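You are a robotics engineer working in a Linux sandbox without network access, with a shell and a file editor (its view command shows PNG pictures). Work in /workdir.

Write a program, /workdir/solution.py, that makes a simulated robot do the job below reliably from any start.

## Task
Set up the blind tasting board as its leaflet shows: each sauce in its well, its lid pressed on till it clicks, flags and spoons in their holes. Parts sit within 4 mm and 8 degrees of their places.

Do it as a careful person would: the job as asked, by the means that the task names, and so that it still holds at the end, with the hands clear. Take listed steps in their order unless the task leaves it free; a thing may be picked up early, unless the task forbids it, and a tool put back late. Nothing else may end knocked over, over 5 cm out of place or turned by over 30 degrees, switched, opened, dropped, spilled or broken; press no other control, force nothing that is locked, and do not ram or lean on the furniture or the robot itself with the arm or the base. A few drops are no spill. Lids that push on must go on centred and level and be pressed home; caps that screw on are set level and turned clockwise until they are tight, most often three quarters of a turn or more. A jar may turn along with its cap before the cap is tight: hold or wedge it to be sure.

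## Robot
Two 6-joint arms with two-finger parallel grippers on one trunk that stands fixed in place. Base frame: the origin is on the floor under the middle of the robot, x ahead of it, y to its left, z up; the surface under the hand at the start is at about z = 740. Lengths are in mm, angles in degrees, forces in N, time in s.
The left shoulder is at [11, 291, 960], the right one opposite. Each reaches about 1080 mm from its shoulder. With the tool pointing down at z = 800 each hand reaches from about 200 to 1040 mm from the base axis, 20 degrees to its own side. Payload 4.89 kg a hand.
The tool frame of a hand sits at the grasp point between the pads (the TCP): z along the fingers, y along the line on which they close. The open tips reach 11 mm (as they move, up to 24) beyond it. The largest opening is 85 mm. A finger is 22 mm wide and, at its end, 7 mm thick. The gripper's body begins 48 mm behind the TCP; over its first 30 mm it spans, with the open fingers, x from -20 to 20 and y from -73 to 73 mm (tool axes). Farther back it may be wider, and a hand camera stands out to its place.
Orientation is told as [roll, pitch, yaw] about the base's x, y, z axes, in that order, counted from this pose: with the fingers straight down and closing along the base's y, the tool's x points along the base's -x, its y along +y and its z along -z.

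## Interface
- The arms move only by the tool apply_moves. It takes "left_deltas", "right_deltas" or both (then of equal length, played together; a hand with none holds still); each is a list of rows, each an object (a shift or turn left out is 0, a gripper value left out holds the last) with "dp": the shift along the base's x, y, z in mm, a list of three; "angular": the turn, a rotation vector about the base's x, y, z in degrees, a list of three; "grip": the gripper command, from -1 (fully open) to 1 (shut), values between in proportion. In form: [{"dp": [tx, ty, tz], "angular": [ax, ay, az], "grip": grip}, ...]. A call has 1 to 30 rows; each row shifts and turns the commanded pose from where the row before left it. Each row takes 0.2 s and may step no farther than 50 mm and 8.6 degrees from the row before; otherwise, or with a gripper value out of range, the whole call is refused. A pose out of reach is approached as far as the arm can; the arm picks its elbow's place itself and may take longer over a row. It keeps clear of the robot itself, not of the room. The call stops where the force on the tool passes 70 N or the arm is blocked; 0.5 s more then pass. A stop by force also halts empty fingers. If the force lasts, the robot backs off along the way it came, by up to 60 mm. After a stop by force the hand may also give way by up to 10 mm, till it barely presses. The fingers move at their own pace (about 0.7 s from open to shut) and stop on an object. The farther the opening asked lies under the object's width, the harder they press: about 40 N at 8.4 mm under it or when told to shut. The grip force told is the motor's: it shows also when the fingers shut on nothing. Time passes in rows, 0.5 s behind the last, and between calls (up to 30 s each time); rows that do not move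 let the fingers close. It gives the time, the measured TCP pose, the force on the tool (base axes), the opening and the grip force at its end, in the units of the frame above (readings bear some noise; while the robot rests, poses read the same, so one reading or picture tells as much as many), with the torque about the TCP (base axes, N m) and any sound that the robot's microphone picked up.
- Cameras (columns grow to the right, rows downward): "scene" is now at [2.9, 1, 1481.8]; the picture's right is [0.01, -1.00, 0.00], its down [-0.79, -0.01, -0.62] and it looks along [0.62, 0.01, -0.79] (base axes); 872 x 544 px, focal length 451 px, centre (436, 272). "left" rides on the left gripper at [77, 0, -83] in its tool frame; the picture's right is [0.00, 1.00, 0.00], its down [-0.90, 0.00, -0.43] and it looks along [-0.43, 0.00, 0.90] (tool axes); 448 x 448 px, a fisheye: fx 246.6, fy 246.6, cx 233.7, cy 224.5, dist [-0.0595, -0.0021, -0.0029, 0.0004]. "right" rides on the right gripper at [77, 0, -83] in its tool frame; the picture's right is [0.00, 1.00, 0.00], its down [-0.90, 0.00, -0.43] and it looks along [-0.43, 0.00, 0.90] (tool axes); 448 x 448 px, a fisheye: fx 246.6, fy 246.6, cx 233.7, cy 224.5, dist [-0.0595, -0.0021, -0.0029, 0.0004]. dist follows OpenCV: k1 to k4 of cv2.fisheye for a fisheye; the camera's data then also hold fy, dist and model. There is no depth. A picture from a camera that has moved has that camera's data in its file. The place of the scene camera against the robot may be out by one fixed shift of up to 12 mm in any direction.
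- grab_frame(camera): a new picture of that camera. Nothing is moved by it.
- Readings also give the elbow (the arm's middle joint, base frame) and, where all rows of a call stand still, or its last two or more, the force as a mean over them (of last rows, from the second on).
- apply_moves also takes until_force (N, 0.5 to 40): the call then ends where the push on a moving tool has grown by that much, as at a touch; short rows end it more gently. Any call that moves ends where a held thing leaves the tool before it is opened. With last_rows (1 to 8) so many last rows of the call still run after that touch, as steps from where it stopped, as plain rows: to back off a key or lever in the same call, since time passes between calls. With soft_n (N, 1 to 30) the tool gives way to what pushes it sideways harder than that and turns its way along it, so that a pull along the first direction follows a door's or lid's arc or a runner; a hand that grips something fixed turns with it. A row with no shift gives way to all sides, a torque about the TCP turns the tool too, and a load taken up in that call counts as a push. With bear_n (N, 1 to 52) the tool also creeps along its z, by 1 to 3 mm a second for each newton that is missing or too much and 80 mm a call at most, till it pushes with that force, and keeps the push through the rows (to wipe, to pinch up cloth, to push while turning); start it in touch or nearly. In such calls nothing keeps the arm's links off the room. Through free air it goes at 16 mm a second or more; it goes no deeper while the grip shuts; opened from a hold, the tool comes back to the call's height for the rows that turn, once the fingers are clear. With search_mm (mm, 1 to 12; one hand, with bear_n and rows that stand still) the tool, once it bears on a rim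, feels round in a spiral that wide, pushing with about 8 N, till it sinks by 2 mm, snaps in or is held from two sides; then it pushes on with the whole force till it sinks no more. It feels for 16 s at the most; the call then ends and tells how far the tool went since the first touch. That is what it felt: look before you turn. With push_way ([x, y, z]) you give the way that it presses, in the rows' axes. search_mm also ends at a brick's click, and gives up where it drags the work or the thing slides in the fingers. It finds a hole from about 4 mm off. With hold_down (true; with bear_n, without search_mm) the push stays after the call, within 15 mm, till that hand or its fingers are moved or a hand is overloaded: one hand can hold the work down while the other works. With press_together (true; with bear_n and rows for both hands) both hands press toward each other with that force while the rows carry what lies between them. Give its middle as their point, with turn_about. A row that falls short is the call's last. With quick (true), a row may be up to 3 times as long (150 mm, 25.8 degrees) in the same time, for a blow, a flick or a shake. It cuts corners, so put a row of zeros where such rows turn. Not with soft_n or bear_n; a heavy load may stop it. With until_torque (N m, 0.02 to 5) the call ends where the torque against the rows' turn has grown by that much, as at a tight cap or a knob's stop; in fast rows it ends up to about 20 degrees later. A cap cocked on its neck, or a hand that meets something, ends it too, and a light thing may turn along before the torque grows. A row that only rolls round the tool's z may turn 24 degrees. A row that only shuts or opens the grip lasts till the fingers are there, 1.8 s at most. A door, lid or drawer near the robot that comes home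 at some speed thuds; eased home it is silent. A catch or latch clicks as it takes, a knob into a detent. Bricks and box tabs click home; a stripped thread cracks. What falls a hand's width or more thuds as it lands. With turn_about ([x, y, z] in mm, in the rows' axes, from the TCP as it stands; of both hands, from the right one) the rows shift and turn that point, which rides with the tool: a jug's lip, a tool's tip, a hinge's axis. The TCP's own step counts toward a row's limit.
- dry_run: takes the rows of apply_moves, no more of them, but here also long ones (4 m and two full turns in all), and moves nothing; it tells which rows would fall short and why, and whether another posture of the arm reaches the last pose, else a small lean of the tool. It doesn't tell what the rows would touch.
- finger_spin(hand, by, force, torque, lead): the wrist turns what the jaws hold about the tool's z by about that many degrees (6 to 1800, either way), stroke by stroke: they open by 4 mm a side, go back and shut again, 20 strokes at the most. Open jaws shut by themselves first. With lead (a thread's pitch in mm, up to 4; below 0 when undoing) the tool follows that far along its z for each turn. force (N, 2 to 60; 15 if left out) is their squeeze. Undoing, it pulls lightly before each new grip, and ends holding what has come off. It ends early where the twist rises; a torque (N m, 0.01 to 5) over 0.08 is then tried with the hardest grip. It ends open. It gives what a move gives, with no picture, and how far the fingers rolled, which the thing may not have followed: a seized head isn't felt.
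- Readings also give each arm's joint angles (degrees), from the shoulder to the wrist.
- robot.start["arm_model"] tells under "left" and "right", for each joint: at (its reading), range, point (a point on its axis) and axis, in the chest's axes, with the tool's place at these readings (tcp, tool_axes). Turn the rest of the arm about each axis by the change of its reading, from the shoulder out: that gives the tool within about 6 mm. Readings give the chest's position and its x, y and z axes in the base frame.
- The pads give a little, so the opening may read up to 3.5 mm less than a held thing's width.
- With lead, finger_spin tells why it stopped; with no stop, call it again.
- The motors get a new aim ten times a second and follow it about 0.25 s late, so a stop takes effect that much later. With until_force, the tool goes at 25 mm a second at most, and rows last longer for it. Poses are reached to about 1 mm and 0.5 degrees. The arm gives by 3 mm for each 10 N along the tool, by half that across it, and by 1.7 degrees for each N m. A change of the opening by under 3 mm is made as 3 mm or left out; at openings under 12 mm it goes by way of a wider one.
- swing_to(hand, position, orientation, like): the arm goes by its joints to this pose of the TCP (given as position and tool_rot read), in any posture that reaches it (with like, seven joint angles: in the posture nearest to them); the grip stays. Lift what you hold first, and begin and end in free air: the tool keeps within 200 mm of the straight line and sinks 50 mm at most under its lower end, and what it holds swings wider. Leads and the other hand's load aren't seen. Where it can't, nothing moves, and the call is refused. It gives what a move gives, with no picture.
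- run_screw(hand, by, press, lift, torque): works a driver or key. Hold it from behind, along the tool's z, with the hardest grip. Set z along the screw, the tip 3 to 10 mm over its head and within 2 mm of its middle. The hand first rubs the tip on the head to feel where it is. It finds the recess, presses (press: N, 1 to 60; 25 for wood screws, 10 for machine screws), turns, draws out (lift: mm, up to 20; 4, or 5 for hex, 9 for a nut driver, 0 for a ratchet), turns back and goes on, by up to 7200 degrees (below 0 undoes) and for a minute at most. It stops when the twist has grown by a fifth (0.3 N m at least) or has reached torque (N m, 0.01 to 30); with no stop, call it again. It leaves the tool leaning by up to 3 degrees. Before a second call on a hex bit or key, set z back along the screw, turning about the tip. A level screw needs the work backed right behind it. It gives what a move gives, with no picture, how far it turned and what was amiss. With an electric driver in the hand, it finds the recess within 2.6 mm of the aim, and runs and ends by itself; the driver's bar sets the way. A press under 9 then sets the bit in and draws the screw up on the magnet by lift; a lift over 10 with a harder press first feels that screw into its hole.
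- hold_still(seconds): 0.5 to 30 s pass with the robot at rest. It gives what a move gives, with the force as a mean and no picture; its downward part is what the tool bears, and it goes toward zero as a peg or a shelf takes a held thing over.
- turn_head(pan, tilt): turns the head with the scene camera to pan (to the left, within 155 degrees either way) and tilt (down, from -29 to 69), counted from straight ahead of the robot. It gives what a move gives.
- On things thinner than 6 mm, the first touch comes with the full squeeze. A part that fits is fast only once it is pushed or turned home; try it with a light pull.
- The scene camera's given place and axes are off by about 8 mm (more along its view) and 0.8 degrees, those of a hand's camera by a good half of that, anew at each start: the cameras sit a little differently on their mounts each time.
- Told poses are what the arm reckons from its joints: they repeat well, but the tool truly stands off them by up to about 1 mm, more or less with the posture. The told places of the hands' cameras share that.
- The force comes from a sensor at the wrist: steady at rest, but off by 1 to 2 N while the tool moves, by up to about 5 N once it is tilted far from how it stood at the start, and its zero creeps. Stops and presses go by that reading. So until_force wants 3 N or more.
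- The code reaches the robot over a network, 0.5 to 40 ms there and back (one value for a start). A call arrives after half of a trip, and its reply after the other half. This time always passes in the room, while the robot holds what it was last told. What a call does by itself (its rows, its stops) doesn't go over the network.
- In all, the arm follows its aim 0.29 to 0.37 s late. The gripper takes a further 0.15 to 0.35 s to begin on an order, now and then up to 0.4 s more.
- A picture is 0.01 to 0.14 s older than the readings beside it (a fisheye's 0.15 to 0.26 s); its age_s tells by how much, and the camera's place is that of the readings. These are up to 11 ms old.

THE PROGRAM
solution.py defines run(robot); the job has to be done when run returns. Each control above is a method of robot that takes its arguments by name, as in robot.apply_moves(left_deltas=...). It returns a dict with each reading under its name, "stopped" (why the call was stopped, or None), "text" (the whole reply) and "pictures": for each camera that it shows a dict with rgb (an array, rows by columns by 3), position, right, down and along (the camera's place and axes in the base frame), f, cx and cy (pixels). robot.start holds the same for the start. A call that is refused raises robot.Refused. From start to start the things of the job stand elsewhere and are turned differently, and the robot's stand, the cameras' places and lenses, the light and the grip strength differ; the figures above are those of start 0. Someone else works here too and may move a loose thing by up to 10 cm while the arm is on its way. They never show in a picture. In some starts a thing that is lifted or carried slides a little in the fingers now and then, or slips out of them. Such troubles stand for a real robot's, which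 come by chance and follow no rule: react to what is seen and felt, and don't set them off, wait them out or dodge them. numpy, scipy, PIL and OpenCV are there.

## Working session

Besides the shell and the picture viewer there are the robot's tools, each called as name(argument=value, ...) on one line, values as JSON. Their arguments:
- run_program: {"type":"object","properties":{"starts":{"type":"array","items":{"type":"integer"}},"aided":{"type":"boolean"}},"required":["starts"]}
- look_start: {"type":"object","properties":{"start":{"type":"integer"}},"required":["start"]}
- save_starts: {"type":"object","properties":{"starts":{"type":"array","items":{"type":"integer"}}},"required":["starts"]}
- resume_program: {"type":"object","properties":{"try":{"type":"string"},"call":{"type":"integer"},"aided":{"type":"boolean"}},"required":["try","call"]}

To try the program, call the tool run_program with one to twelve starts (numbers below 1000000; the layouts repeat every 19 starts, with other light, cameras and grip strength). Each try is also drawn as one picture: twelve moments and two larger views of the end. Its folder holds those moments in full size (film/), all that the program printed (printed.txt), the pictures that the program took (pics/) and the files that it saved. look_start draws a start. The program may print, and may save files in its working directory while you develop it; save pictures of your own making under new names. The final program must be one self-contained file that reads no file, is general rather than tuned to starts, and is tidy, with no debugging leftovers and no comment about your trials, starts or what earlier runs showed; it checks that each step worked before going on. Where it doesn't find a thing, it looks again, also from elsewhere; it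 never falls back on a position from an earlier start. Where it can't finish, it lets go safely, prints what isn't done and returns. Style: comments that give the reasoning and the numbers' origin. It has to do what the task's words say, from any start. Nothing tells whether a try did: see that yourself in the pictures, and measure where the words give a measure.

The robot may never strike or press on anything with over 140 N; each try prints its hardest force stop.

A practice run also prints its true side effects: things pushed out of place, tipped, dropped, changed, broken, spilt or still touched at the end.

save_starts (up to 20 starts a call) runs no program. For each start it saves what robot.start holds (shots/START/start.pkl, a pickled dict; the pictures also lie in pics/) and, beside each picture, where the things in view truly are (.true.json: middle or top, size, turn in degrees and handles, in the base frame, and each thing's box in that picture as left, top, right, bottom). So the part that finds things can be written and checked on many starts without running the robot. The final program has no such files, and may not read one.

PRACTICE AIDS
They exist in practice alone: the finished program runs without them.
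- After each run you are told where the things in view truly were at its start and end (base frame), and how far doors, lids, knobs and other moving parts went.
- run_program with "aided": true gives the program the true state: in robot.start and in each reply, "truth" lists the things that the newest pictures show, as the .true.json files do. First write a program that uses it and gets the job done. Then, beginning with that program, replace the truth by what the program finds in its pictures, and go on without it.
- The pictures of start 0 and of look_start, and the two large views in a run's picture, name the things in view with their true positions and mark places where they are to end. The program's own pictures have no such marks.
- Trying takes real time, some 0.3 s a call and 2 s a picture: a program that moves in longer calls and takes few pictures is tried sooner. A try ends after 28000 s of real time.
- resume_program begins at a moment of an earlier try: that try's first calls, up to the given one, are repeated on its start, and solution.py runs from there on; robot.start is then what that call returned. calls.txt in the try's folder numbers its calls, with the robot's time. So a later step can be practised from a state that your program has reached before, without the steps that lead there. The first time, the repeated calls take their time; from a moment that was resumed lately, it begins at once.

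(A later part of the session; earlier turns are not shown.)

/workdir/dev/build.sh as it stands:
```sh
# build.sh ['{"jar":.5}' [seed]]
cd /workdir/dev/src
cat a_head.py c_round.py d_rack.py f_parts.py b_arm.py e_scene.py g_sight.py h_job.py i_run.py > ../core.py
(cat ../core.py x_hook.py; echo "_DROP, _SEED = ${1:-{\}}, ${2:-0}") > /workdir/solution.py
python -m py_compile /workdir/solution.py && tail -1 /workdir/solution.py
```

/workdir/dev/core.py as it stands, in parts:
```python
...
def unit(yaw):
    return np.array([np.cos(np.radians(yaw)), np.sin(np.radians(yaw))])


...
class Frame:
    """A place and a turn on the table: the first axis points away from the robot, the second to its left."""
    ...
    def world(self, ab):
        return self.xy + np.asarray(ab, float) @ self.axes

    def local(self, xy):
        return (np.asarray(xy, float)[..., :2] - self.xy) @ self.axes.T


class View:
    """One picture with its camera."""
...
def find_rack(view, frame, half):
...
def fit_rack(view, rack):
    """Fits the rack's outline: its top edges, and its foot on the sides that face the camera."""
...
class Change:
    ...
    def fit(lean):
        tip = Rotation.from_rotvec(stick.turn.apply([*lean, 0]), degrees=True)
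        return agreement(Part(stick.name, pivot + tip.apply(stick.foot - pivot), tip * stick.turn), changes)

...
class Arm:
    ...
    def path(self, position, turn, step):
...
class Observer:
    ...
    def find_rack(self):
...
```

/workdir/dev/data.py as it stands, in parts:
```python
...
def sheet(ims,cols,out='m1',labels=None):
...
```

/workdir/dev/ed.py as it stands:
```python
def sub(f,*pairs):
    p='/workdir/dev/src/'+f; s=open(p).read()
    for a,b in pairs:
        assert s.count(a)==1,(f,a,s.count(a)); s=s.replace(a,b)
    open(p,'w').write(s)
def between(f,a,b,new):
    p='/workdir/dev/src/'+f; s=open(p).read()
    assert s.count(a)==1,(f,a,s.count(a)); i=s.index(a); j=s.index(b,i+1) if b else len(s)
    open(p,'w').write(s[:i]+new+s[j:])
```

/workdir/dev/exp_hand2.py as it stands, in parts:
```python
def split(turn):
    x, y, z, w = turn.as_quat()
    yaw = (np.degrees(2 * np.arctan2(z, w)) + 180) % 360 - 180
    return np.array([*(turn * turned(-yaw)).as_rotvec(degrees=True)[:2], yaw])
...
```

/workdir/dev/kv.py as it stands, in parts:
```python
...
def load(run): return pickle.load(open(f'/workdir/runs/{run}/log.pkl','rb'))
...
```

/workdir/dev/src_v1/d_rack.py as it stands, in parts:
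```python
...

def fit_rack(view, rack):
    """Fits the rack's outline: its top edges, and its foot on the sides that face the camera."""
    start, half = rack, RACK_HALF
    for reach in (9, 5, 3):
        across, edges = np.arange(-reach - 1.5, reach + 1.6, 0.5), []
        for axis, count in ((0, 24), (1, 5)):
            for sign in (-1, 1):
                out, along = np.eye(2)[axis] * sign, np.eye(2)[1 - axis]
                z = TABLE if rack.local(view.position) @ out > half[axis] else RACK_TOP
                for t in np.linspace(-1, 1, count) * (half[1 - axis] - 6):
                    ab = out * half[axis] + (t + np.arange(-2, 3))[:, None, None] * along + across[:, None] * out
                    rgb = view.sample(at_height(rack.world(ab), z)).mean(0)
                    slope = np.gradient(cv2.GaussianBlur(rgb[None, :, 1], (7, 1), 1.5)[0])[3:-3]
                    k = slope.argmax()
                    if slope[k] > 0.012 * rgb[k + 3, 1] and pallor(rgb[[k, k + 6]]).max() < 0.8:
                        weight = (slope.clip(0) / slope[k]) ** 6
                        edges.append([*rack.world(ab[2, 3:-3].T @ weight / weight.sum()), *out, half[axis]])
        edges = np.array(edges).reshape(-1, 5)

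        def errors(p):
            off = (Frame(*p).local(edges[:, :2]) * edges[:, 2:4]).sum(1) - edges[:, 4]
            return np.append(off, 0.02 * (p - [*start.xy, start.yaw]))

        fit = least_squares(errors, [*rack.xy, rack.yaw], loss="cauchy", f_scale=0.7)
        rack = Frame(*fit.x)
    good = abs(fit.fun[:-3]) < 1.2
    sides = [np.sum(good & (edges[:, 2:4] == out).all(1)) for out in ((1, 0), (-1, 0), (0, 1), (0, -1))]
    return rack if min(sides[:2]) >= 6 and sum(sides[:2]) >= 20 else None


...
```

run_program(starts=[31,32,33,34,35,37,40,41], aided=true)

```text
start 31: the program ran to its end; ended at 2565 s after 1677 calls; force stops 0; side effects: none; picture: runs/022_start31/film.png
truly, at the start (base frame, mm): barbecue sauce sample middle [429.0, -130.0, 760.0], turned -40.0 degrees; pink flag middle [595.0, 98.0, 786.0], turned -94.0 degrees; mustard sample middle [440.0, -232.0, 760.0], turned 95.0 degrees; blue flag middle [602.0, 230.0, 786.0], turned -94.0 degrees; ketchup sample middle [299.0, -76.0, 760.0], turned -100.0 degrees; white flag middle [587.0, 7.0, 786.0], turned -94.0 degrees; relish sample middle [504.0, -133.0, 760.0], turned 104.0 degrees; purple flag middle [602.0, 182.0, 786.0], turned -94.0 degrees; burger sauce sample middle [303.0, 97.0, 760.0], turned 170.0 degrees; black flag middle [590.0, 50.0, 786.0], turned -94.0 degrees; mayonnaise sample middle [366.0, -215.0, 760.0], turned 35.0 degrees; teal flag middle [596.0, 138.0, 786.0], turned -94.0 degrees; tasting spoon middle [584.0, -36.0, 798.0], turned -94.0 degrees; tasting spoon middle [581.0, -79.0, 798.0], turned -94.0 degrees; sample lid middle [620.0, 387.0, 746.0], turned -46.0 degrees; sample lid middle [490.0, 344.0, 746.0], turned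 -58.0 degrees
truly, at the end (base frame, mm): barbecue sauce sample middle [484.0, 229.0, 774.0], turned 4.0 degrees; pink flag middle [485.0, 185.0, 788.0], turned -90.0 degrees; mustard sample middle [485.0, 138.0, 774.0], turned 81.0 degrees; blue flag middle [483.0, 93.0, 788.0], turned 90.0 degrees; ketchup sample middle [484.0, 46.0, 774.0], turned -98.0 degrees; white flag middle [484.0, 1.0, 788.0], turned -90.0 degrees; relish sample middle [421.0, 230.0, 774.0], turned 30.0 degrees; purple flag middle [420.0, 185.0, 788.0], turned -90.0 degrees; burger sauce sample middle [420.0, 138.0, 774.0], turned 169.0 degrees; black flag middle [422.0, 94.0, 788.0], turned -91.0 degrees; mayonnaise sample middle [421.0, 46.0, 774.0], turned 35.0 degrees; teal flag middle [420.0, 1.0, 788.0], turned -90.0 degrees; tasting spoon middle [485.0, -36.0, 800.0], turned -90.0 degrees; tasting spoon middle [420.0, -36.0, 800.0], turned -90.0 degrees; sample lid middle [420.0, 138.0, 793.0], turned -46.0 degrees; sample lid middle [485.0, 138.0, 793.0], turned -58.0 degrees

start 32: the program ran to its end; ended at 1967 s after 1315 calls; force stops 0; side effects: none; picture: runs/022_start32/film.png
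truly, at the start (base frame, mm): barbecue sauce sample middle [632.0, -20.0, 760.0], turned 107.0 degrees; pink flag middle [540.0, 150.0, 786.0], turned -89.0 degrees; mustard sample middle [505.0, -104.0, 760.0], turned 2.0 degrees; blue flag middle [536.0, 282.0, 786.0], turned -89.0 degrees; ketchup sample middle [342.0, -130.0, 760.0], turned -118.0 degrees; white flag middle [540.0, 58.0, 786.0], turned -89.0 degrees; relish sample middle [454.0, -210.0, 760.0], turned 66.0 degrees; purple flag middle [540.0, 234.0, 786.0], turned -89.0 degrees; burger sauce sample middle [279.0, -215.0, 760.0], turned 43.0 degrees; black flag middle [539.0, 102.0, 786.0], turned -89.0 degrees; mayonnaise sample middle [254.0, -49.0, 760.0], turned 62.0 degrees; teal flag middle [538.0, 190.0, 786.0], turned -89.0 degrees; tasting spoon middle [541.0, 16.0, 798.0], turned -89.0 degrees; tasting spoon middle [541.0, -28.0, 798.0], turned -89.0 degrees; sample lid middle [266.0, 155.0, 746.0], turned -123.0 degrees; sample lid middle [338.0, 358.0, 746.0], turned -123.0 degrees
truly, at the end (base frame, mm): barbecue sauce sample middle [434.0, 229.0, 774.0], turned 78.0 degrees; pink flag middle [433.0, 186.0, 788.0], turned 90.0 degrees; mustard sample middle [434.0, 138.0, 774.0], turned 3.0 degrees; blue flag middle [434.0, 97.0, 788.0], turned -90.0 degrees; ketchup sample middle [435.0, 46.0, 774.0], turned -117.0 degrees; white flag middle [434.0, 5.0, 788.0], turned -90.0 degrees; relish sample middle [370.0, 230.0, 774.0], turned 66.0 degrees; purple flag middle [371.0, 185.0, 788.0], turned -90.0 degrees; burger sauce sample middle [370.0, 139.0, 774.0], turned 28.0 degrees; black flag middle [371.0, 93.0, 788.0], turned -90.0 degrees; mayonnaise sample middle [370.0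, 47.0, 774.0], turned 57.0 degrees; teal flag middle [370.0, 1.0, 788.0], turned -90.0 degrees; tasting spoon middle [371.0, -37.0, 800.0], turned -90.0 degrees; tasting spoon middle [432.0, -36.0, 800.0], turned -89.0 degrees; sample lid middle [435.0, 46.0, 793.0], turned -108.0 degrees; sample lid middle [434.0, 229.0, 793.0], turned -123.0 degrees

start 33: the program ran to its end; ended at 1733 s after 1224 calls; force stops 0; side effects: none; picture: runs/022_start33/film.png
truly, at the start (base frame, mm): barbecue sauce sample middle [684.0, -66.0, 760.0], turned 148.0 degrees; pink flag middle [588.0, -74.0, 786.0], turned -82.0 degrees; mustard sample middle [333.0, -351.0, 760.0], turned 171.0 degrees; blue flag middle [567.0, 56.0, 786.0], turned -82.0 degrees; ketchup sample middle [478.0, -291.0, 760.0], turned -67.0 degrees; white flag middle [599.0, -165.0, 786.0], turned -82.0 degrees; relish sample middle [319.0, -78.0, 760.0], turned 111.0 degrees; purple flag middle [577.0, 9.0, 786.0], turned -82.0 degrees; burger sauce sample middle [346.0, -221.0, 760.0], turned -92.0 degrees; black flag middle [593.0, -122.0, 786.0], turned -82.0 degrees; mayonnaise sample middle [437.0, -203.0, 760.0], turned -115.0 degrees; teal flag middle [580.0, -35.0, 786.0], turned -82.0 degrees; tasting spoon middle [606.0, -207.0, 798.0], turned -82.0 degrees; tasting spoon middle [612.0, -251.0, 798.0], turned -82.0 degrees; sample lid middle [609.0, 257.0, 746.0], turned 179.0 degrees; sample lid middle [415.0, 244.0, 746.0], turned -65.0 degrees
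truly, at the end (base frame, mm): barbecue sauce sample middle [485.0, 130.0, 774.0], turned 163.0 degrees; pink flag middle [484.0, 89.0, 788.0], turned -90.0 degrees; mustard sample middle [483.0, 38.0, 774.0], turned 178.0 degrees; blue flag middle [484.0, -3.0, 788.0], turned -90.0 degrees; ketchup sample middle [484.0, -55.0, 774.0], turned -67.0 degrees; white flag middle [484.0, -95.0, 788.0], turned -90.0 degrees; relish sample middle [421.0, 130.0, 774.0], turned 111.0 degrees; purple flag middle [420.0, 85.0, 788.0], turned -90.0 degrees; burger sauce sample middle [419.0, 38.0, 774.0], turned -93.0 degrees; black flag middle [420.0, -6.0, 788.0], turned 90.0 degrees; mayonnaise sample middle [420.0, -55.0, 774.0], turned -159.0 degrees; teal flag middle [420.0, -98.0, 788.0], turned -90.0 degrees; tasting spoon middle [420.0, -139.0, 800.0], turned -90.0 degrees; tasting spoon middle [484.0, -137.0, 800.0], turned -90.0 degrees; sample lid middle [419.0, 38.0, 793.0], turned -168.0 degrees; sample lid middle [485.0, 130.0, 793.0], turned -64.0 degrees

start 34: the program ran to its end; ended at 2341 s after 1502 calls; force stops 0; side effects: none; picture: runs/022_start34/film.png
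truly, at the start (base frame, mm): barbecue sauce sample middle [331.0, -140.0, 760.0], turned 23.0 degrees; pink flag middle [611.0, 115.0, 786.0], turned -93.0 degrees; mustard sample middle [566.0, -248.0, 760.0], turned 7.0 degrees; blue flag middle [615.0, 247.0, 786.0], turned -93.0 degrees; ketchup sample middle [323.0, -239.0, 760.0], turned 81.0 degrees; white flag middle [605.0, 24.0, 786.0], turned -93.0 degrees; relish sample middle [458.0, -163.0, 760.0], turned -111.0 degrees; purple flag middle [616.0, 199.0, 786.0], turned -93.0 degrees; burger sauce sample middle [303.0, 77.0, 760.0], turned -172.0 degrees; black flag middle [606.0, 67.0, 786.0], turned -93.0 degrees; mayonnaise sample middle [582.0, -126.0, 760.0], turned -158.0 degrees; teal flag middle [611.0, 155.0, 786.0], turned -93.0 degrees; tasting spoon middle [603.0, -19.0, 798.0], turned -93.0 degrees; tasting spoon middle [601.0, -63.0, 798.0], turned -93.0 degrees; sample lid middle [539.0, 400.0, 746.0], turned 91.0 degrees; sample lid middle [340.0, 385.0, 746.0], turned -136.0 degrees
truly, at the end (base frame, mm): barbecue sauce sample middle [484.0, 229.0, 774.0], turned -50.0 degrees; pink flag middle [483.0, 186.0, 788.0], turned -90.0 degrees; mustard sample middle [483.0, 138.0, 774.0], turned 13.0 degrees; blue flag middle [482.0, 95.0, 788.0], turned -90.0 degrees; ketchup sample middle [484.0, 45.0, 774.0], turned 110.0 degrees; white flag middle [484.0, 1.0, 788.0], turned -89.0 degrees; relish sample middle [420.0, 229.0, 774.0], turned -108.0 degrees; purple flag middle [420.0, 187.0, 788.0], turned 90.0 degrees; burger sauce sample middle [419.0, 138.0, 774.0], turned -158.0 degrees; black flag middle [419.0, 93.0, 788.0], turned -90.0 degrees; mayonnaise sample middle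 [381.0, -132.0, 760.0], turned 81.0 degrees; teal flag middle [420.0, 1.0, 788.0], turned -90.0 degrees; tasting spoon middle [420.0, -37.0, 800.0], turned -90.0 degrees; tasting spoon middle [484.0, -38.0, 800.0], turned -90.0 degrees; sample lid middle [420.0, 229.0, 793.0], turned 91.0 degrees; sample lid middle [419.0, 138.0, 793.0], turned -121.0 degrees
Not done: the mayonnaise jar: the fingers did not close on it
Not done: the lid of the mayonnaise jar: its jar is not in its well

start 35: the program ran to its end; ended at 1830 s after 1244 calls; force stops 0; side effects: none; picture: runs/022_start35/film.png
truly, at the start (base frame, mm): barbecue sauce sample middle [480.0, -248.0, 760.0], turned 104.0 degrees; pink flag middle [567.0, 185.0, 786.0], turned -88.0 degrees; mustard sample middle [643.0, -75.0, 760.0], turned -23.0 degrees; blue flag middle [560.0, 317.0, 786.0], turned -88.0 degrees; ketchup sample middle [303.0, 174.0, 760.0], turned -49.0 degrees; white flag middle [569.0, 94.0, 786.0], turned -88.0 degrees; relish sample middle [557.0, -249.0, 760.0], turned -8.0 degrees; purple flag middle [565.0, 270.0, 786.0], turned -88.0 degrees; burger sauce sample middle [563.0, -158.0, 760.0], turned -48.0 degrees; black flag middle [567.0, 138.0, 786.0], turned -88.0 degrees; mayonnaise sample middle [287.0, -120.0, 760.0], turned -76.0 degrees; teal flag middle [564.0, 226.0, 786.0], turned -88.0 degrees; tasting spoon middle [571.0, 52.0, 798.0], turned -88.0 degrees; tasting spoon middle [572.0, 8.0, 798.0], turned -88.0 degrees; sample lid middle [302.0, 339.0, 746.0], turned 103.0 degrees; sample lid middle [373.0, 416.0, 746.0], turned -62.0 degrees
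truly, at the end (base frame, mm): barbecue sauce sample middle [484.0, 230.0, 774.0], turned 120.0 degrees; pink flag middle [484.0, 189.0, 788.0], turned -90.0 degrees; mustard sample middle [484.0, 138.0, 774.0], turned -23.0 degrees; blue flag middle [485.0, 93.0, 788.0], turned 90.0 degrees; ketchup sample middle [485.0, 46.0, 774.0], turned -49.0 degrees; white flag middle [484.0, 1.0, 788.0], turned -90.0 degrees; relish sample middle [421.0, 230.0, 774.0], turned -11.0 degrees; purple flag middle [420.0, 185.0, 788.0], turned -90.0 degrees; burger sauce sample middle [421.0, 138.0, 774.0], turned -48.0 degrees; black flag middle [420.0, 97.0, 788.0], turned -90.0 degrees; mayonnaise sample middle [421.0, 46.0, 774.0], turned -76.0 degrees; teal flag middle [420.0, 2.0, 788.0], turned -90.0 degrees; tasting spoon middle [484.0, -37.0, 800.0], turned -90.0 degrees; tasting spoon middle [420.0, -38.0, 800.0], turned -90.0 degrees; sample lid middle [484.0, 230.0, 793.0], turned 102.0 degrees; sample lid middle [421.0, 46.0, 793.0], turned -62.0 degrees

start 37: the program ran to its end; ended at 3310 s after 1991 calls; force stops 1, the hardest at 80 N; side effects: none; picture: runs/022_start37/film.png
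truly, at the start (base frame, mm): barbecue sauce sample middle [557.0, -208.0, 760.0], turned -6.0 degrees; pink flag middle [600.0, 87.0, 786.0], turned -90.0 degrees; mustard sample middle [674.0, 42.0, 760.0], turned -90.0 degrees; blue flag middle [598.0, 219.0, 786.0], turned -90.0 degrees; ketchup sample middle [310.0, -108.0, 760.0], turned 86.0 degrees; white flag middle [598.0, -4.0, 786.0], turned -90.0 degrees; relish sample middle [475.0, -221.0, 760.0], turned -65.0 degrees; purple flag middle [601.0, 172.0, 786.0], turned -90.0 degrees; burger sauce sample middle [318.0, -311.0, 760.0], turned 138.0 degrees; black flag middle [598.0, 40.0, 786.0], turned -90.0 degrees; mayonnaise sample middle [641.0, -309.0, 760.0], turned 98.0 degrees; teal flag middle [598.0, 128.0, 786.0], turned -90.0 degrees; tasting spoon middle [598.0, -47.0, 798.0], turned -90.0 degrees; tasting spoon middle [598.0, -91.0, 798.0], turned -90.0 degrees; sample lid middle [449.0, 303.0, 746.0], turned 164.0 degrees; sample lid middle [304.0, -16.0, 746.0], turned -55.0 degrees
truly, at the end (base frame, mm): barbecue sauce sample middle [484.0, 131.0, 774.0], turned -52.0 degrees; pink flag middle [484.0, 85.0, 788.0], turned 90.0 degrees; mustard sample middle [483.0, 38.0, 774.0], turned -89.0 degrees; blue flag middle [483.0, -3.0, 788.0], turned -90.0 degrees; ketchup sample middle [484.0, -53.0, 774.0], turned 86.0 degrees; white flag middle [421.0, -99.0, 788.0], turned 90.0 degrees; relish sample middle [420.0, 130.0, 774.0], turned -104.0 degrees; purple flag middle [484.0, -95.0, 788.0], turned 90.0 degrees; burger sauce sample middle [420.0, 38.0, 774.0], turned 139.0 degrees; black flag middle [421.0, -6.0, 788.0], turned -90.0 degrees; mayonnaise sample middle [421.0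, -54.0, 774.0], turned 98.0 degrees; teal flag middle [471.0, -102.0, 776.0], turned -71.0 degrees; tasting spoon middle [421.0, -138.0, 800.0], turned -90.0 degrees; tasting spoon middle [345.0, 239.0, 743.0], turned -156.0 degrees; sample lid middle [484.0, 131.0, 793.0], turned 179.0 degrees; sample lid middle [484.0, -53.0, 793.0], turned 5.0 degrees
Not done: the purple flag: the hand touched something beside it

start 40: the program ran to its end; ended at 2024 s after 1366 calls; force stops 0; side effects: none; picture: runs/022_start40/film.png
truly, at the start (base frame, mm): barbecue sauce sample middle [348.0, -47.0, 760.0], turned 40.0 degrees; pink flag middle [640.0, -27.0, 786.0], turned -90.0 degrees; mustard sample middle [397.0, -261.0, 760.0], turned -95.0 degrees; blue flag middle [638.0, 104.0, 786.0], turned -90.0 degrees; ketchup sample middle [618.0, -274.0, 760.0], turned -139.0 degrees; white flag middle [639.0, -119.0, 786.0], turned -90.0 degrees; relish sample middle [719.0, -265.0, 760.0], turned 98.0 degrees; purple flag middle [641.0, 57.0, 786.0], turned -90.0 degrees; burger sauce sample middle [378.0, -134.0, 760.0], turned 58.0 degrees; black flag middle [639.0, -75.0, 786.0], turned -90.0 degrees; mayonnaise sample middle [597.0, -401.0, 760.0], turned 24.0 degrees; teal flag middle [639.0, 13.0, 786.0], turned -90.0 degrees; tasting spoon middle [639.0, -161.0, 798.0], turned -90.0 degrees; tasting spoon middle [639.0, -205.0, 798.0], turned -90.0 degrees; sample lid middle [365.0, 86.0, 746.0], turned -145.0 degrees; sample lid middle [601.0, 188.0, 746.0], turned 106.0 degrees
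truly, at the end (base frame, mm): barbecue sauce sample middle [535.0, 80.0, 774.0], turned 11.0 degrees; pink flag middle [535.0, 39.0, 788.0], turned -90.0 degrees; mustard sample middle [534.0, -13.0, 774.0], turned -94.0 degrees; blue flag middle [534.0, -53.0, 788.0], turned -90.0 degrees; ketchup sample middle [533.0, -104.0, 774.0], turned -154.0 degrees; white flag middle [534.0, -149.0, 788.0], turned -90.0 degrees; relish sample middle [471.0, 79.0, 774.0], turned 99.0 degrees; purple flag middle [470.0, 35.0, 788.0], turned -90.0 degrees; burger sauce sample middle [471.0, -11.0, 774.0], turned 57.0 degrees; black flag middle [472.0, -57.0, 788.0], turned 90.0 degrees; mayonnaise sample middle [471.0, -104.0, 774.0], turned 23.0 degrees; teal flag middle [468.0, -145.0, 788.0], turned -91.0 degrees; tasting spoon middle [470.0, -187.0, 800.0], turned -90.0 degrees; tasting spoon middle [534.0, -187.0, 800.0], turned -90.0 degrees; sample lid middle [534.0, -13.0, 793.0], turned -175.0 degrees; sample lid middle [535.0, 80.0, 793.0], turned 105.0 degrees

start 41: the program ran to its end; ended at 2822 s after 1853 calls; force stops 0; side effects: none; picture: runs/022_start41/film.png
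truly, at the start (base frame, mm): barbecue sauce sample middle [665.0, -284.0, 760.0], turned 115.0 degrees; pink flag middle [540.0, -16.0, 786.0], turned -87.0 degrees; mustard sample middle [478.0, -270.0, 760.0], turned 163.0 degrees; blue flag middle [532.0, 116.0, 786.0], turned -88.0 degrees; ketchup sample middle [275.0, -125.0, 760.0], turned 4.0 degrees; white flag middle [543.0, -107.0, 786.0], turned -87.0 degrees; relish sample middle [395.0, -232.0, 760.0], turned 9.0 degrees; purple flag middle [537.0, 69.0, 786.0], turned -88.0 degrees; burger sauce sample middle [246.0, -254.0, 760.0], turned 105.0 degrees; black flag middle [540.0, -64.0, 786.0], turned -87.0 degrees; mayonnaise sample middle [315.0, -267.0, 760.0], turned -170.0 degrees; teal flag middle [536.0, 24.0, 786.0], turned -87.0 degrees; tasting spoon middle [545.0, -150.0, 798.0], turned -87.0 degrees; tasting spoon middle [547.0, -194.0, 798.0], turned -87.0 degrees; sample lid middle [305.0, 348.0, 746.0], turned -176.0 degrees; sample lid middle [641.0, 261.0, 746.0], turned 113.0 degrees
truly, at the end (base frame, mm): barbecue sauce sample middle [434.0, 129.0, 774.0], turned 102.0 degrees; pink flag middle [433.0, 85.0, 788.0], turned -90.0 degrees; mustard sample middle [435.0, 38.0, 774.0], turned -102.0 degrees; blue flag middle [434.0, -4.0, 788.0], turned -89.0 degrees; ketchup sample middle [434.0, -53.0, 774.0], turned 4.0 degrees; white flag middle [436.0, -99.0, 788.0], turned -27.0 degrees; relish sample middle [370.0, 129.0, 774.0], turned 9.0 degrees; purple flag middle [401.0, -53.0, 769.0], turned -12.0 degrees; burger sauce sample middle [370.0, 38.0, 774.0], turned 135.0 degrees; black flag middle [370.0, -7.0, 788.0], turned -89.0 degrees; mayonnaise sample middle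 [370.0, -55.0, 774.0], turned 176.0 degrees; teal flag middle [372.0, -99.0, 788.0], turned -90.0 degrees; tasting spoon middle [432.0, -137.0, 800.0], turned -90.0 degrees; tasting spoon middle [370.0, -137.0, 800.0], turned -90.0 degrees; sample lid middle [370.0, -55.0, 793.0], turned 168.0 degrees; sample lid middle [370.0, 38.0, 793.0], turned 142.0 degrees
Not done: the purple flag: it lies out of reach
Not done: the white flag: it is not to be seen
```

```bash
cd /workdir/dev; python ns.py '022*' | cut -c1-420; grep -h -A1 "drag\|drawn out" ../runs/022*/notes.txt | cut -c1-160 | head -40
```

```text
## 022_start31 
   burger sauce : !close on it 
   relish : DROP L365(z786 t0/0 e1) grab down 
   lid ketchup : DROP L490(z746 t0/26 e262) !out of reach L522(z746 t0/26 e262) !out of reach L556(z746 t0/26 e262) !out of reach L590(z746 t0/26 e262) !out of reach L626(z746 t0/25 e262) !out of reach L659(z746 t0/25 e262) !close on it ...
   lid mayonnaise : !where it was 
   blue flag : DROP L1223(z769 t90/86 e2) grab over search 
   pink flag : DROP search 
   black flag : !place black test L1419(None) search 
## 022_start32 
   mayonnaise : DROP 
   burger sauce : DROP 
   lid barbecue : DROP L564(z795 t0/0 e0) 
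   white flag : DROP L797(z767 t90/86 e2) grab over 
   pink flag : DROP L935(z769 t90/88 e2) grab over 
   black flag : search !place black test L1075(None) 
   back spoon : DROP search 
## 022_start33 
   mustard : DROP STOP !of the fingers 
   lid mayonnaise : !close on it L620(z746 t0/0 e4 up) 
   black flag : DROP L976(z769 t90/92 e2) grab STOP over search 
## 022_start34 
   barbecue : DROP L198(z786 t0/0 e0) grab down 
   mayonnaise : DROP L330(z774 t0/180 e0) grab over down L382(z760 t180/180 e201) !close on it L415(z760 t180/180 e202) !close on it L446(z760 t180/180 e202) !close on it L479(z760 t180/180 e201) !close on it ...
   lid mayonnaise : !in its well !in its well !in its well !in its well !in its well !in its well !in its well !in its well !in its well !in its well !in its well !in its well 
   pink flag : DROP search 
   teal flag : DROP L1238(z788 t4/2 e2) 
   purple flag : DROP L1341(z743 t90/90 e2) grab over 
## 022_start35 
   white flag : DROP L674(z788 t4/3 e2) 
   teal flag : !of the fingers search 
   black flag : DROP L866(z743 t90/90 e2) !close on it L898(z742 t90/89 e3) grab over search 
   back spoon : DROP L1038(z800 t4/6 e2) 
   front spoon : DROP L1122(z800 t0/2 e2) 
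## 022_start37 
   lid burger sauce : !close on it L553(z793 t0/0 e271 up) 
   white flag : search search !into its place down L732(z786 t3/88 e293) grab STOP over 
   blue flag : DROP L820(z769 t90/89 e2) grab !hands cannot meet down L867(z742 t90/90 e3) grab over search 
   pink flag : DROP L968(z797 t45/44 e0) grab search 
   teal flag : search search !into its place down L1084(z786 t4/83 e322) grab over search 
   black flag : DROP search 
   purple flag : search !in its place L1254(z788 t4/6 e197) grab !on the way down STOP L1293(z788 t4/66 e239) !close on it L1323(z788 t4/66 e242) !close on it L1355(z788 t4/71 e242) !close on it ...
   back spoon : DROP L1732(z798 t0/89 e80) !out of reach L1762(z798 t0/89 e71) !out of reach L1793(z798 t0/90 e89) !close on it L1825(z798 t0/89 e89) !close on it L1857(z798 t0/90 e88) grab STOP over 
## 022_start40 
   barbecue : !where it was search 
   lid burger sauce : DROP L607(z793 t0/0 e186 up) 
   teal flag : DROP L870(z743 t90/90 e1) grab over 
   black flag : DROP L954(z743 t90/91 e1) !out of reach L986(z742 t90/90 e1) !out of reach L1020(z742 t90/90 e2) grab !hands cannot meet down L1061(z742 t90/90 e0) grab over 
   purple flag : DROP L1151(z788 t4/3 e3) 
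   back spoon : DROP L1226(z800 t4/4 e3) 
## 022_start41 
   mustard : DROP L152(z761 t90/90 e2) !out of reach L185(z761 t90/90 e2) !out of reach L218(z761 t90/90 e3) !out of reach L252(z761 t90/90 e3) !out of reach L285(z761 t90/90 e3) !out of reach L321(z761 t90/90 e2) !out of reach ...
   lid burger sauce : DROP L920(None up) 
   white flag : STOP !of the fingers search 
   pink flag : DROP L1170(z788 t4/2 e2) 
   purple flag : DROP L1309(z769 t90/88 e1) !out of reach L1351(z769 t90/88 e2) STOP !of the fingers L1381(z769 t90/88 e1) !out of reach L1424(z769 t90/89 e1) !out of reach L1465(z769 t90/89 e1) !out of reach L1490(z769 t90/89 e1) ...
   white flag : !to be seen !to be seen !to be seen !to be seen !to be seen !to be seen !to be seen !to be seen !to be seen !to be seen !to be seen !to be seen 
[491] drag [-23.78  18.29   0.  ] [ 0.    0.   -0.07]
[495]    touched -8.7
--
[523] drag [-25.96  15.03   0.  ] [ 0.    0.   -0.07]
[527]    touched -8.0
--
[557] drag [-25.96  15.03   0.  ] [ 0.    0.   -0.07]
[561]    touched -8.35
--
[591] drag [-25.96  15.03   0.  ] [ 0.    0.   -0.07]
[595]    touched -7.25
--
[627] drag [-25.96  15.03   0.  ] [ 0.    0.   -0.07]
[631]    touched -7.01
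--
[769] drawn out [15.45 -4.14  0.  ]
[772] SETBACK place lid it has to be put down and taken anew
--
[1231] drawn out [-24.   0.   0.]
[1236] meet -7.48 [-43.08   0.    90.  ] [43.08  0.   -6.98]
--
[804] drawn out [ 4.14 15.45  0.  ]
[809] meet -14.0 [-43.21  -0.   -90.  ] [ 43.21   0.   -13.4 ]
--
[942] drawn out [16.  0.  0.]
[947] meet -14.0 [-44.08   0.    90.  ] [44.08 -0.   -7.2 ]
--
[984] drawn out [  6.21 -23.18   0.  ]
[989] meet -14.0 [ 45.94  -0.   -90.  ] [-45.94  -0.    -7.07]
--
[827] drawn out [16.  0.  0.]
[836] SETBACK place blue the hands cannot meet
--
[1733] drag [18.29 23.78  0.  ] [ 0.    0.   -0.08]
[1737]    touched -3.27
--
[1763] drag [-7.73 28.99  0.  ] [ 0.    0.   -0.08]
[1767]    touched -4.71
--
[955] drag [   0. -105.    0.] [ 0. -5.  0.]
```

```bash
cd /workdir/runs; sed -n '/===== the white flag/,/===== the blue/p' 022_start37/notes.txt | cut -c1-230; sed -n '/===== the teal flag/,/===== the black/p' 022_start37/notes.txt | cut -c1-230;  sed -n '/===== the purple flag/,/===== the back/p' 022_start37/notes.txt | cut -c1-230 | head -22; grep calibrated 022_start37/notes.txt 021_start37/notes.txt
```

```text
[647] ===== the white flag
[652] rack -25 [0.25 0.96] 0.03
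[666] rack -25 [-0.11 -1.33] 0.02
[674] picked white hole None [ -0.28  -0.   -84.4 ] 4.8
[686] lowered 20.0 aim [-0.16  0.21]
[687] searched [-2.5 -5.2 -1. ] [3.6, -1.5, 6.3]
[690] searched [ 4.8  0.1 -1.7] [1.3, -1.7, 5.8]
[692] SETBACK place white it does not go into its place
[707] put down (-135, -60) 35 17.59
[732] locate white (array([308.5 , -13.32, 743.27]), 'tilt', 88, 'axis', array([-0.12, -0.99,  0.03])) extra [] TRUTH [([598.0, -4.0, 786.0], 3, -90.0)]
[733] grip right cost 32.04 ready False passable True [ 0.   -0.   83.38] [ 36.99  -0.   -13.03] 72
[737] touch 8.77
[739] rescued 4.8 [ 36.6    0.   -22.89]
[742] meet -10.06 [ 44.2  -0.  -90. ] [-44.2   -0.    -9.13]
[749] STOP stopped in row 1 (right hand): the held thing left the tool; the commanded pose is now the measured one
[749] taken over 4.8 [-1.0, 0.4, 1.6]
[762] lowered 1.9 aim [ 0.32 -0.47]
[775] stands white (array([484.07, -96.48, 788.  ]), 'tilt', 0, 'axis', array([0., 0., 1.])) extra True TRUTH [([598.0, -4.0, 786.0], 3, -90.0)]
[775] ===== the blue flag
[1016] ===== the teal flag
[1020] rack -25 [-0.   -0.29] -0.01
[1028] picked teal hole None [  0.12  -0.   -85.6 ] 5.2
[1039] lowered 20.0 aim [-0.7   0.06]
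[1040] searched [ 0.7 -6.3 -0.6] [3.8, 1.9, 5.6]
[1043] searched [ 2.1 -5.6 -1.1] [4.2, 1.6, 7.0]
[1045] SETBACK place teal it does not go into its place
[1059] put down (-135, -60) 35 15.64
[1084] locate teal (array([318.52, -27.64, 750.96]), 'tilt', 83, 'axis', array([ 0.03, -0.99,  0.13])) extra [] TRUTH [([598.0, 128.0, 786.0], 4, -90.0)]
[1085] grip right cost 25.02 ready False passable True [ -0.     0.   -88.26] [-36.69  -0.   -16.8 ] 276
[1089] touch 1.78
[1091] rescued 4.8 [-36.52  -0.   -19.58]
[1094] meet -12.55 [41.27 -0.   90.  ] [-41.27  -0.   -76.36]
[1101] taken over 5.2 [-0.2, -1.1, 1.8]
[1116] lowered 19.0 aim [-0.28  0.07]
[1117] STOP stopped in row 3 (left hand): it sank and bears again, or is held from two sides; the commanded pose is now the measured one
[1117] searched [  0.9  -2.5 -20.3] [-0.6, -1.4, 1.7]
[1134] stands teal (array([419.93, -96.92, 788.  ]), 'tilt', 0, 'axis', array([0., 0., 1.])) extra True TRUTH [([598.0, 128.0, 786.0], 4, -90.0)]
[1134] ===== the black flag
[1184] ===== the purple flag
[1188] rack -25 [-0.24 -0.19] -0.02
[1196] picked purple hole [-0.08  0.77] [  0.88   0.   -85.8 ] 6.1
[1204] board from higher up True
[1215] lowered 19.0 aim [-0.27  0.8 ]
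[1216] STOP stopped in row 3 (left hand): it sank and bears again, or is held from two sides; the commanded pose is now the measured one
[1216] searched [ -0.3  -0.5 -19. ] [-0.1, -0.5, 1.4]
[1232] stands purple (array([419.87,  87.05, 788.  ]), 'tilt', 0, 'axis', array([0., 0., 1.])) extra False TRUTH [([485.0, -99.0, 788.0], 4, 90.0)]
[1232] SETBACK place purple it is not seen to be in its place
[1254] locate purple (array([419.08,  85.25, 808.01]), 'tilt', 6, 'axis', array([-0.05, -0.08,  1.  ])) extra [] TRUTH [([485.0, -99.0, 788.0], 4, 90.0)]
[1256] grip left cost 3.42 ready True passable False [-0.44 -1.38 72.38] [  6.88   0.   -84.68] 95
[1260] rescued 4.4 [  6.92   0.   -85.18]
[1262] SETBACK place purple the load touched something on the way
[1269] put down (-70, 210) 35 4.23
[1270] STOP stopped in row 1 (left hand): the force on the tool passed its limit at 80 N (the readings are from after the stop); the commanded pose is n
[1293] locate purple (array([425.45, 132.58, 793.77]), 'tilt', 66, 'axis', array([0.04, 0.91, 0.41])) extra [] TRUTH [([485.0, -99.0, 788.0], 4, 90.0)]
[1295] grip left cost 72.42 ready False passable False [ 0.02  5.12 89.77] [-66.54  -0.   -42.03] 7
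[1300] SETBACK place purple the fingers did not close on it
[1323] locate purple (array([430.11, 136.43, 789.25]), 'tilt', 66, 'axis', array([-0.07,  0.91,  0.41])) extra [] TRUTH [([485.0, -99.0, 788.0], 4, 90.0)]
[1325] grip left cost 77.43 ready False passable False [ -0.81   6.38 -82.8 ] [ 66.6   -0.   -41.89] 6
[1330] SETBACK place purple the fingers did not close on it
[1355] locate purple (array([431.01, 137.  , 790.02]), 'tilt', 71, 'axis', array([-0.06,  0.94,  0.32])) extra [] TRUTH [([485.0, -99.0, 788.0], 4, 90.0)]
022_start37/notes.txt:[18] calibrated right [-4.04  4.28  7.44 -0.75  0.18 -0.26] [451.86  38.49] 0.03 [187.03 190.23 190.2 ]
022_start37/notes.txt:[37] calibrated left [ 1.84 -6.97 16.14  0.44  0.33 -0.17] [451.81  38.21] 0.04 [179.92 179.35 175.16]
021_start37/notes.txt:[18] calibrated right [-3.8   5.01  7.38 -0.66  0.15 -0.27] [452.11  38.49] 0.04 [186.91 190.13 189.87]
021_start37/notes.txt:[38] calibrated left [ 1.88 -6.46 16.16  0.53  0.32 -0.08] [451.8   38.09] -0.05 [173.34 172.19 166.88]
```

View /workdir/runs/022_start37/film.png

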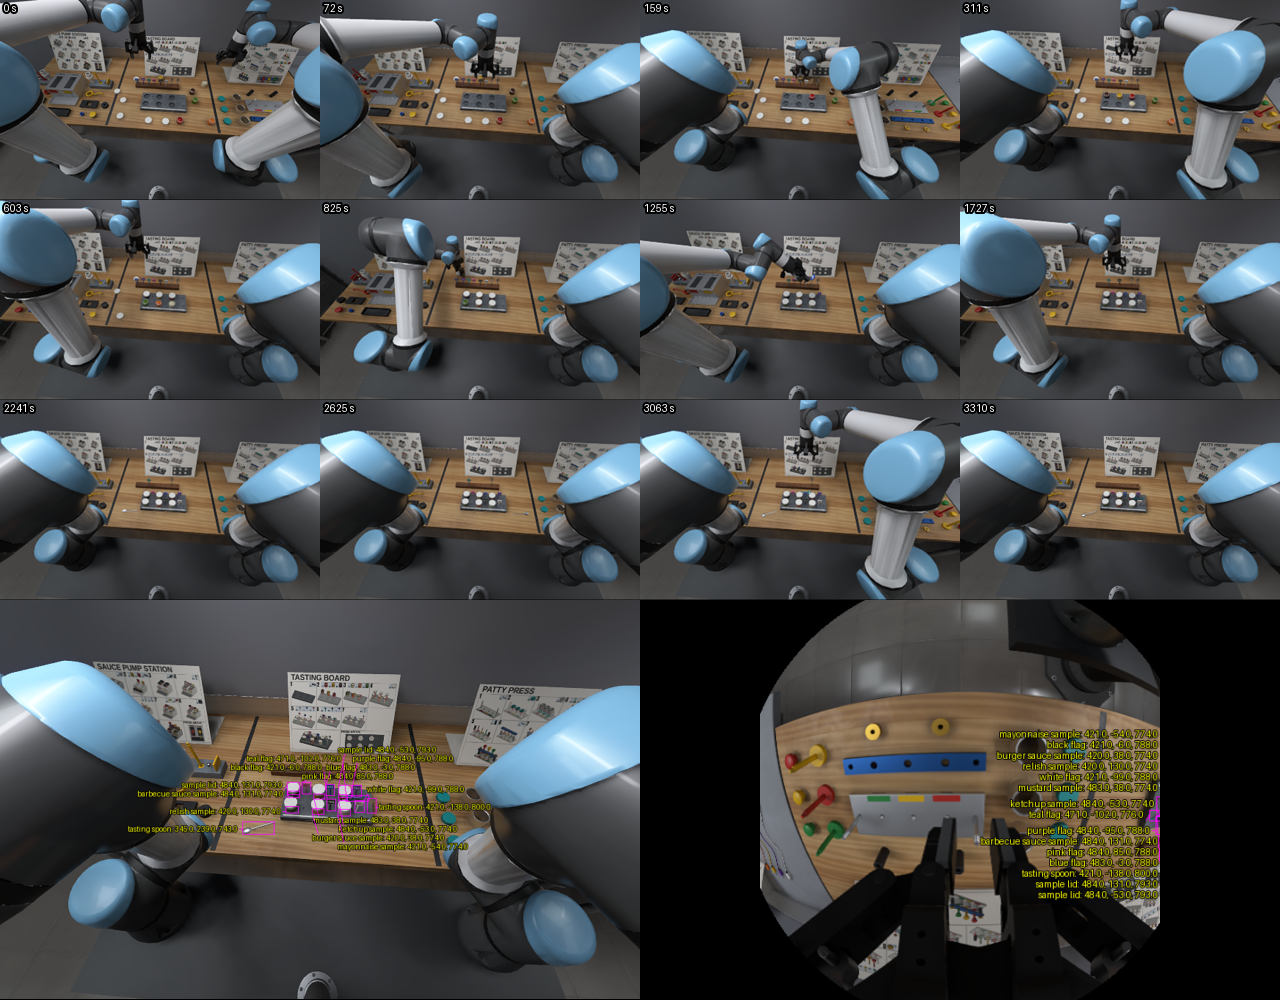

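```bash
cd /workdir/dev; grep -h " rack " ../runs/022_start37/notes.txt | head -4; grep -h " rack " ../runs/021_start37/notes.txt | head -4; cat data.py | head -40; python - <<'E'
from kv import *
L=load('022_start37')[0]
ims=[];lab=[]
for e in L:
    if ('rack' in e['tag'] or 'lookouts' in e['tag'] or 'pick_stick' in e['tag']) and e['n']<680:
        print(e['n'],e['tag'],e['side'],e['pos']); ims.append(e['pic']['rgb']); lab.append(str(e['n']))
sheet(ims[:6],3,labels=lab[:6])
E
```

```text
[41] rack [598.4   76.75] -0.35
[652] rack -25 [0.25 0.96] 0.03
[666] rack -25 [-0.11 -1.33] 0.02
[779] rack -25 [0.54 0.85] -0.04
[42] rack [598.31  63.04] -0.37
[841] rack -25 [0.64 0.36] 0.0
[854] rack -25 [-0.44 -0.43] 0.04
[886] rack -25 [0.37 0.04] -0.04
import pickle,glob,cv2,numpy as np
np.set_printoptions(precision=2,suppress=True,linewidth=200)
def logs(pat='010_start*'):
    return {int(f.split('start')[1].split('/')[0]):pickle.load(open(f,'rb')) for f in sorted(glob.glob(f'/workdir/runs/{pat}/log.pkl'))}
def sheet(ims,cols,out='m1',labels=None):
    h=max(i.shape[0] for i in ims); w=max(i.shape[1] for i in ims); rows=(len(ims)+cols-1)//cols
    M=np.zeros((rows*h,cols*w,3),np.uint8)
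    for k,i in enumerate(ims):
        i=np.clip(i,0,255).astype(np.uint8)
        if i.ndim==2: i=np.dstack([i]*3)
        i=np.ascontiguousarray(i)
        if labels: cv2.putText(i,str(labels[k]),(3,12),0,0.4,(255,255,0),1)
        M[k//cols*h:k//cols*h+i.shape[0],k%cols*w:k%cols*w+i.shape[1]]=i
    cv2.imwrite(f'/workdir/dev/{out}.png',M[...,::-1])
import sys; sys.path.insert(0,'/workdir/dev/src')
def truth(log):
    return list({(t['name'],tuple(t['centre'])):t for v in log.values() if isinstance(v,dict) for t in v['truth']}.values())
41 view_from<lookouts left [621.6 -51.8 999.9]
652 view_from<sight_rack left [573.   77.5 950.3]
666 view_from<sight_rack left [573.1  77.2 950.1]
674 pick_stick<_pick2 left [600.  186.2 894.3]
```

View /workdir/dev/m1.png

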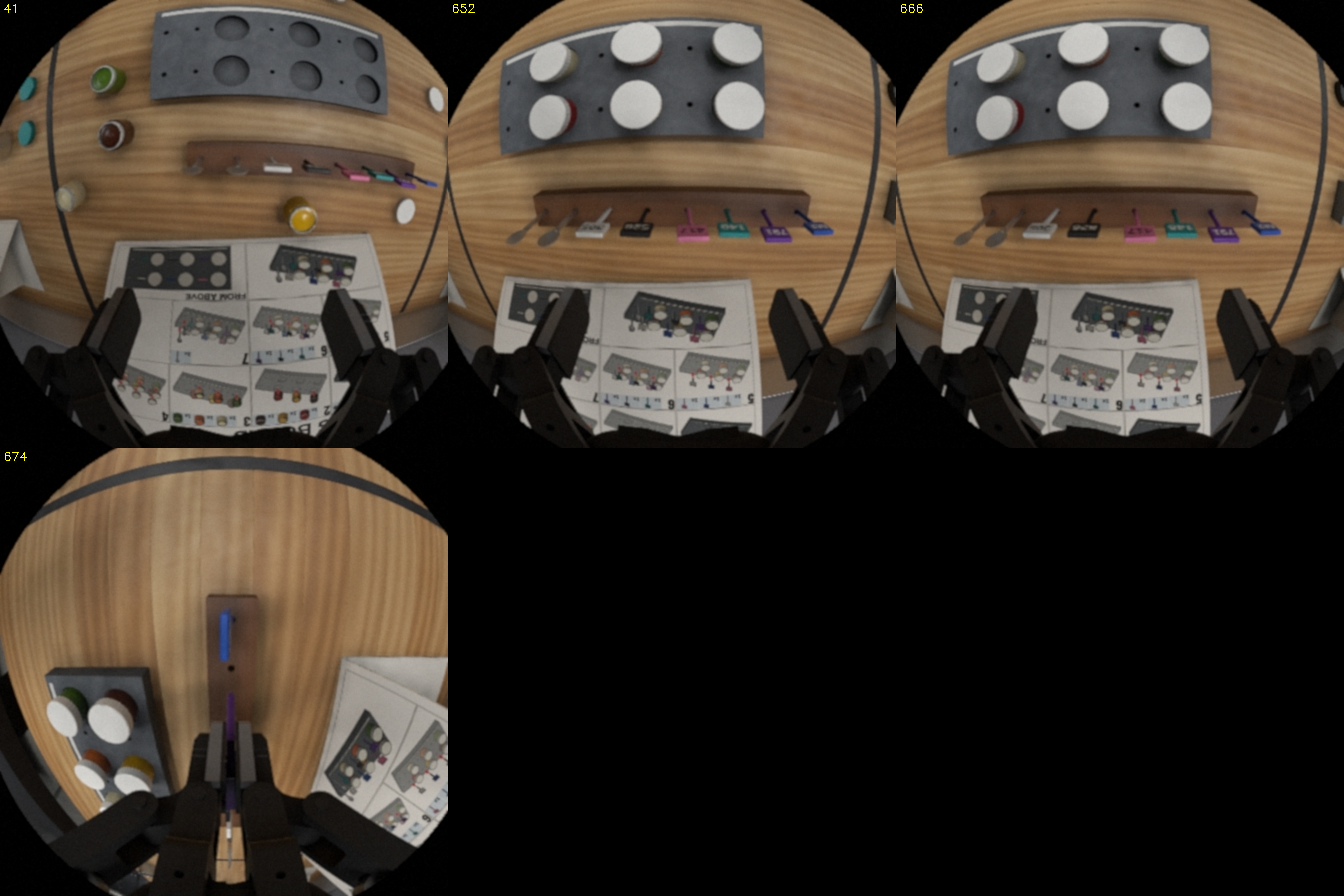

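```bash
cd /workdir/dev; cat > mk_rack.py <<'E'
from kv import *
import os,re
out=[]
for d in sorted(glob.glob('/workdir/runs/01[89]*')+glob.glob('/workdir/runs/02*')):
    run=os.path.basename(d)
    if not os.path.exists(d+'/log.pkl'): continue
    L=load(run)[0]; N=open(d+'/notes.txt').read()
    n0=int(re.search(r'\[(\d+)\] rack \[',N).group(1)); by=float(re.search(r'calibrated left \[.*?\] \[.*?\] (\S+)',N).group(1))
    bxy=np.array(re.search(r'calibrated left \[.*?\] \[(.*?)\]',N).group(1).split(),float)
    first=[e for e in L if e['n']==n0][0]
    S=sorted({tuple(t['centre']):t for t in first['truth'] if 'spoon' in t['name']}.values(),key=lambda t:t['centre'][1])
    if len(S)!=2: print(run,'no spoons',len(S)); continue
    yaw=S[0]['yaw']+90; mid=np.mean([t['centre'][:2] for t in S],0); ref=(*(mid+132*unit(yaw+90)),yaw)
    for k,e in enumerate([first]+[e for e in L if e['tag']=='view_from<sight_rack'][:9]):
        out.append(dict(run=run,n=e['n'],k=k,view=(e['pic'],e['mount'],e['white']),ref=ref,board=(*bxy,by)))
pickle.dump(out,open('racks.pkl','wb')); print(len(out))
E
python mk_rack.py; cat > t_rack.py <<'E'
from kv import *
import inspect,collections
D=pickle.load(open('racks.pkl','rb')); rng=np.random.default_rng(0)
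def err(f,ref): return np.array([*Frame(*ref).local(f.xy),f.yaw-ref[2]])
if sys.argv[1]=='find':
  for d in D:
    if d['k']: continue
    v=View(*d['view']); b=Frame(*d['board']); r=find_rack(v,Frame(*b.world((150,-30)),b.yaw),(130,170)); f=r and fit_rack(v,r)
    print(d['run'],r and err(r,d['ref']),f and err(f,d['ref']))
else:
  C=collections.Counter()
  for d in D:
    v=View(*d['view']); ref=Frame(*d['ref'])
    for db in (0,rng.choice([-1,1])*rng.uniform(8,18)):
        f=fit_rack(v,Frame(*ref.world((rng.uniform(-3,3),db)),ref.yaw+rng.uniform(-1,1)))
        r='none' if not f else 'ok' if abs(err(f,d['ref'])[:2]).max()<3.5 else 'bad'
        C[min(d['k'],1),bool(db),r]+=1
        if r!='ok' and len(sys.argv)>2: print(d['run'],d['n'],d['k'],round(db),f and err(f,d['ref']))
  print(sorted(C.items()))
E
python t_rack.py find; python t_rack.py fit
```

```text
312
018_start20 [ 1.27 -2.81  0.95] [ 1.01 -0.68 -0.1 ]
018_start21 [-0.17 -3.45 -0.04] [-0.28 -0.34 -0.01]
018_start22 [ 2.22 -9.34 -1.02] [ 0.97  0.13 -0.49]
018_start23 [ 0.86 -6.81  0.99] [ 0.1  -0.53  0.16]
018_start24 [ 0.11 -7.94  0.82] [-0.79 -1.55 -0.  ]
018_start25 [ 2.68 -2.01 -0.01] [0.81 0.42 0.19]
018_start26 [-3.49 -4.08 -0.1 ] [-0.87  0.25  0.36]
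018_start27 [-1.33 -4.55  0.97] [ 0.77 -0.37 -0.18]
018_start28 [ 0.64 -8.42 -0.03] [-0.2  -0.17  0.08]
018_start29 [ 0.42 -6.83 -0.04] [-1.39 -0.68  0.26]
019_start22 [ 2.35 -6.57 -0.92] [ 0.9   0.59 -0.32]
019_start25 [ 2.76  2.93 -0.04] [0.84 0.53 0.16]
019_start29 [ 0.27 -6.96 -0.07] [-1.34 -0.51  0.3 ]
020_start22 [ 2.24 -7.07 -1.09] [ 0.84  0.59 -0.52]
020_start25 [ 2.76 -1.92  0.06] [0.59 0.19 0.11]
020_start29 [ 0.47 -6.72  0.  ] [-1.12 -1.02  0.36]
021_start30 [ 1.26 -8.89  0.96] [0.06 0.15 0.  ]
021_start31 [ 0.77 -8.97 -0.04] [ 0.28 -0.52 -0.18]
021_start32 [ 1.29 10.1  -0.99] [ 1.04  0.38 -0.4 ]
021_start33 [-0.06 -7.1  -0.08] [-0.62 -0.5  -0.06]
021_start34 [-2.28 -0.29 -1.  ] [-0.65  0.32  0.11]
021_start35 [ 2.34 -6.36 -0.05] [ 0.42 -0.7  -0.03]
021_start36 [ 1.2  14.27  0.02] [-0.33  0.42 -0.03]
021_start37 [ 1.32 -7.54 -0.05] [ 0.31  0.04 -0.37]
021_start38 [ 0.82 -0.38  0.08] [-0.64 -0.14  0.04]
021_start39 [-0.42 -4.34  0.99] [-0.3   0.29 -0.16]
022_start31 [ 0.62 -6.8  -0.11] [ 0.48 -0.24 -0.26]
022_start32 [ 1.27  5.21 -0.97] [ 1.22  0.62 -0.38]
022_start33 [ 0.18 -6.77 -0.01] [-0.72 -0.04  0.03]
022_start34 [-1.99 -5.45 -1.02] [-0.38  0.28  0.12]
022_start35 [-0.16 -6.41 -0.08] [ 0.05 -0.2  -0.1 ]
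022_start37 [ 1.28 12.81  0.04] [ 0.4  13.68 -0.35]
022_start40 [ 0.31 -0.9   0.  ] [ 0.02 -0.25  0.02]
022_start41 [ 2.18 -6.48 -0.98] [ 0.75  0.75 -0.4 ]
[((0, False, 'ok'), 34), ((0, True, 'bad'), 19), ((0, True, 'ok'), 15), ((1, False, 'bad'), 1), ((1, False, 'ok'), 277), ((1, True, 'bad'), 179), ((1, True, 'ok'), 99)]
```

```bash
cd /workdir/dev; cat > e4.py <<'E'
from ed import *
sub('d_rack.py',('''def fit_rack(view, rack):
    """Fits the rack's outline: its top edges, and its foot on the sides that face the camera."""
''','''def fit_outline(view, rack):
    """Fits the rack's top edges, and its foot on the sides that face the camera.

    Gives its pose and how many edge points agree with that: at the back, the front and the two ends."""
'''),
('''    sides = [np.sum(good & (edges[:, 2:4] == out).all(1)) for out in ((1, 0), (-1, 0), (0, 1), (0, -1))]
    return rack if min(sides[:2]) >= 6 and sum(sides[:2]) >= 20 else None
''','''    return rack, [np.sum(good & (edges[:, 2:4] == out).all(1)) for out in ((1, 0), (-1, 0), (0, 1), (0, -1))]


def fit_rack(view, rough):
    """The rack's pose, or None. Only its short ends tell where it stands lengthwise, so both have to be found."""
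    fits = [fit_outline(view, Frame(*rough.world((0, b)), rough.yaw)) for b in (0, -12, 12)]
    rack, sides = max(fits, key=lambda fit: min(fit[1][2:]) + sum(fit[1][2:]))
    return rack if min(sides[:2]) >= 6 and sum(sides[:2]) >= 20 and min(sides[2:]) >= 2 else None
'''))
E
python e4.py; bash build.sh; python t_rack.py find | awk '{print $1,$(NF-3),$(NF-2),$(NF-1),$NF}' | grep -i "none\|37"; python t_rack.py fit v | tail -50
```

```text
_DROP, _SEED = {}, 0
018_start27 [ 0.77 -0.37 -0.18]
021_start37 [ 0.31 0.04 -0.37]
022_start37 [ 0.29 -0.5 -0.31]
021_start31 1165 8 0 [ 3.54 -0.01 -1.32]
021_start31 1165 8 9 [ 3.54 -0.01 -1.32]
[((0, False, 'ok'), 34), ((0, True, 'ok'), 34), ((1, False, 'bad'), 1), ((1, False, 'ok'), 277), ((1, True, 'bad'), 1), ((1, True, 'ok'), 277)]
```

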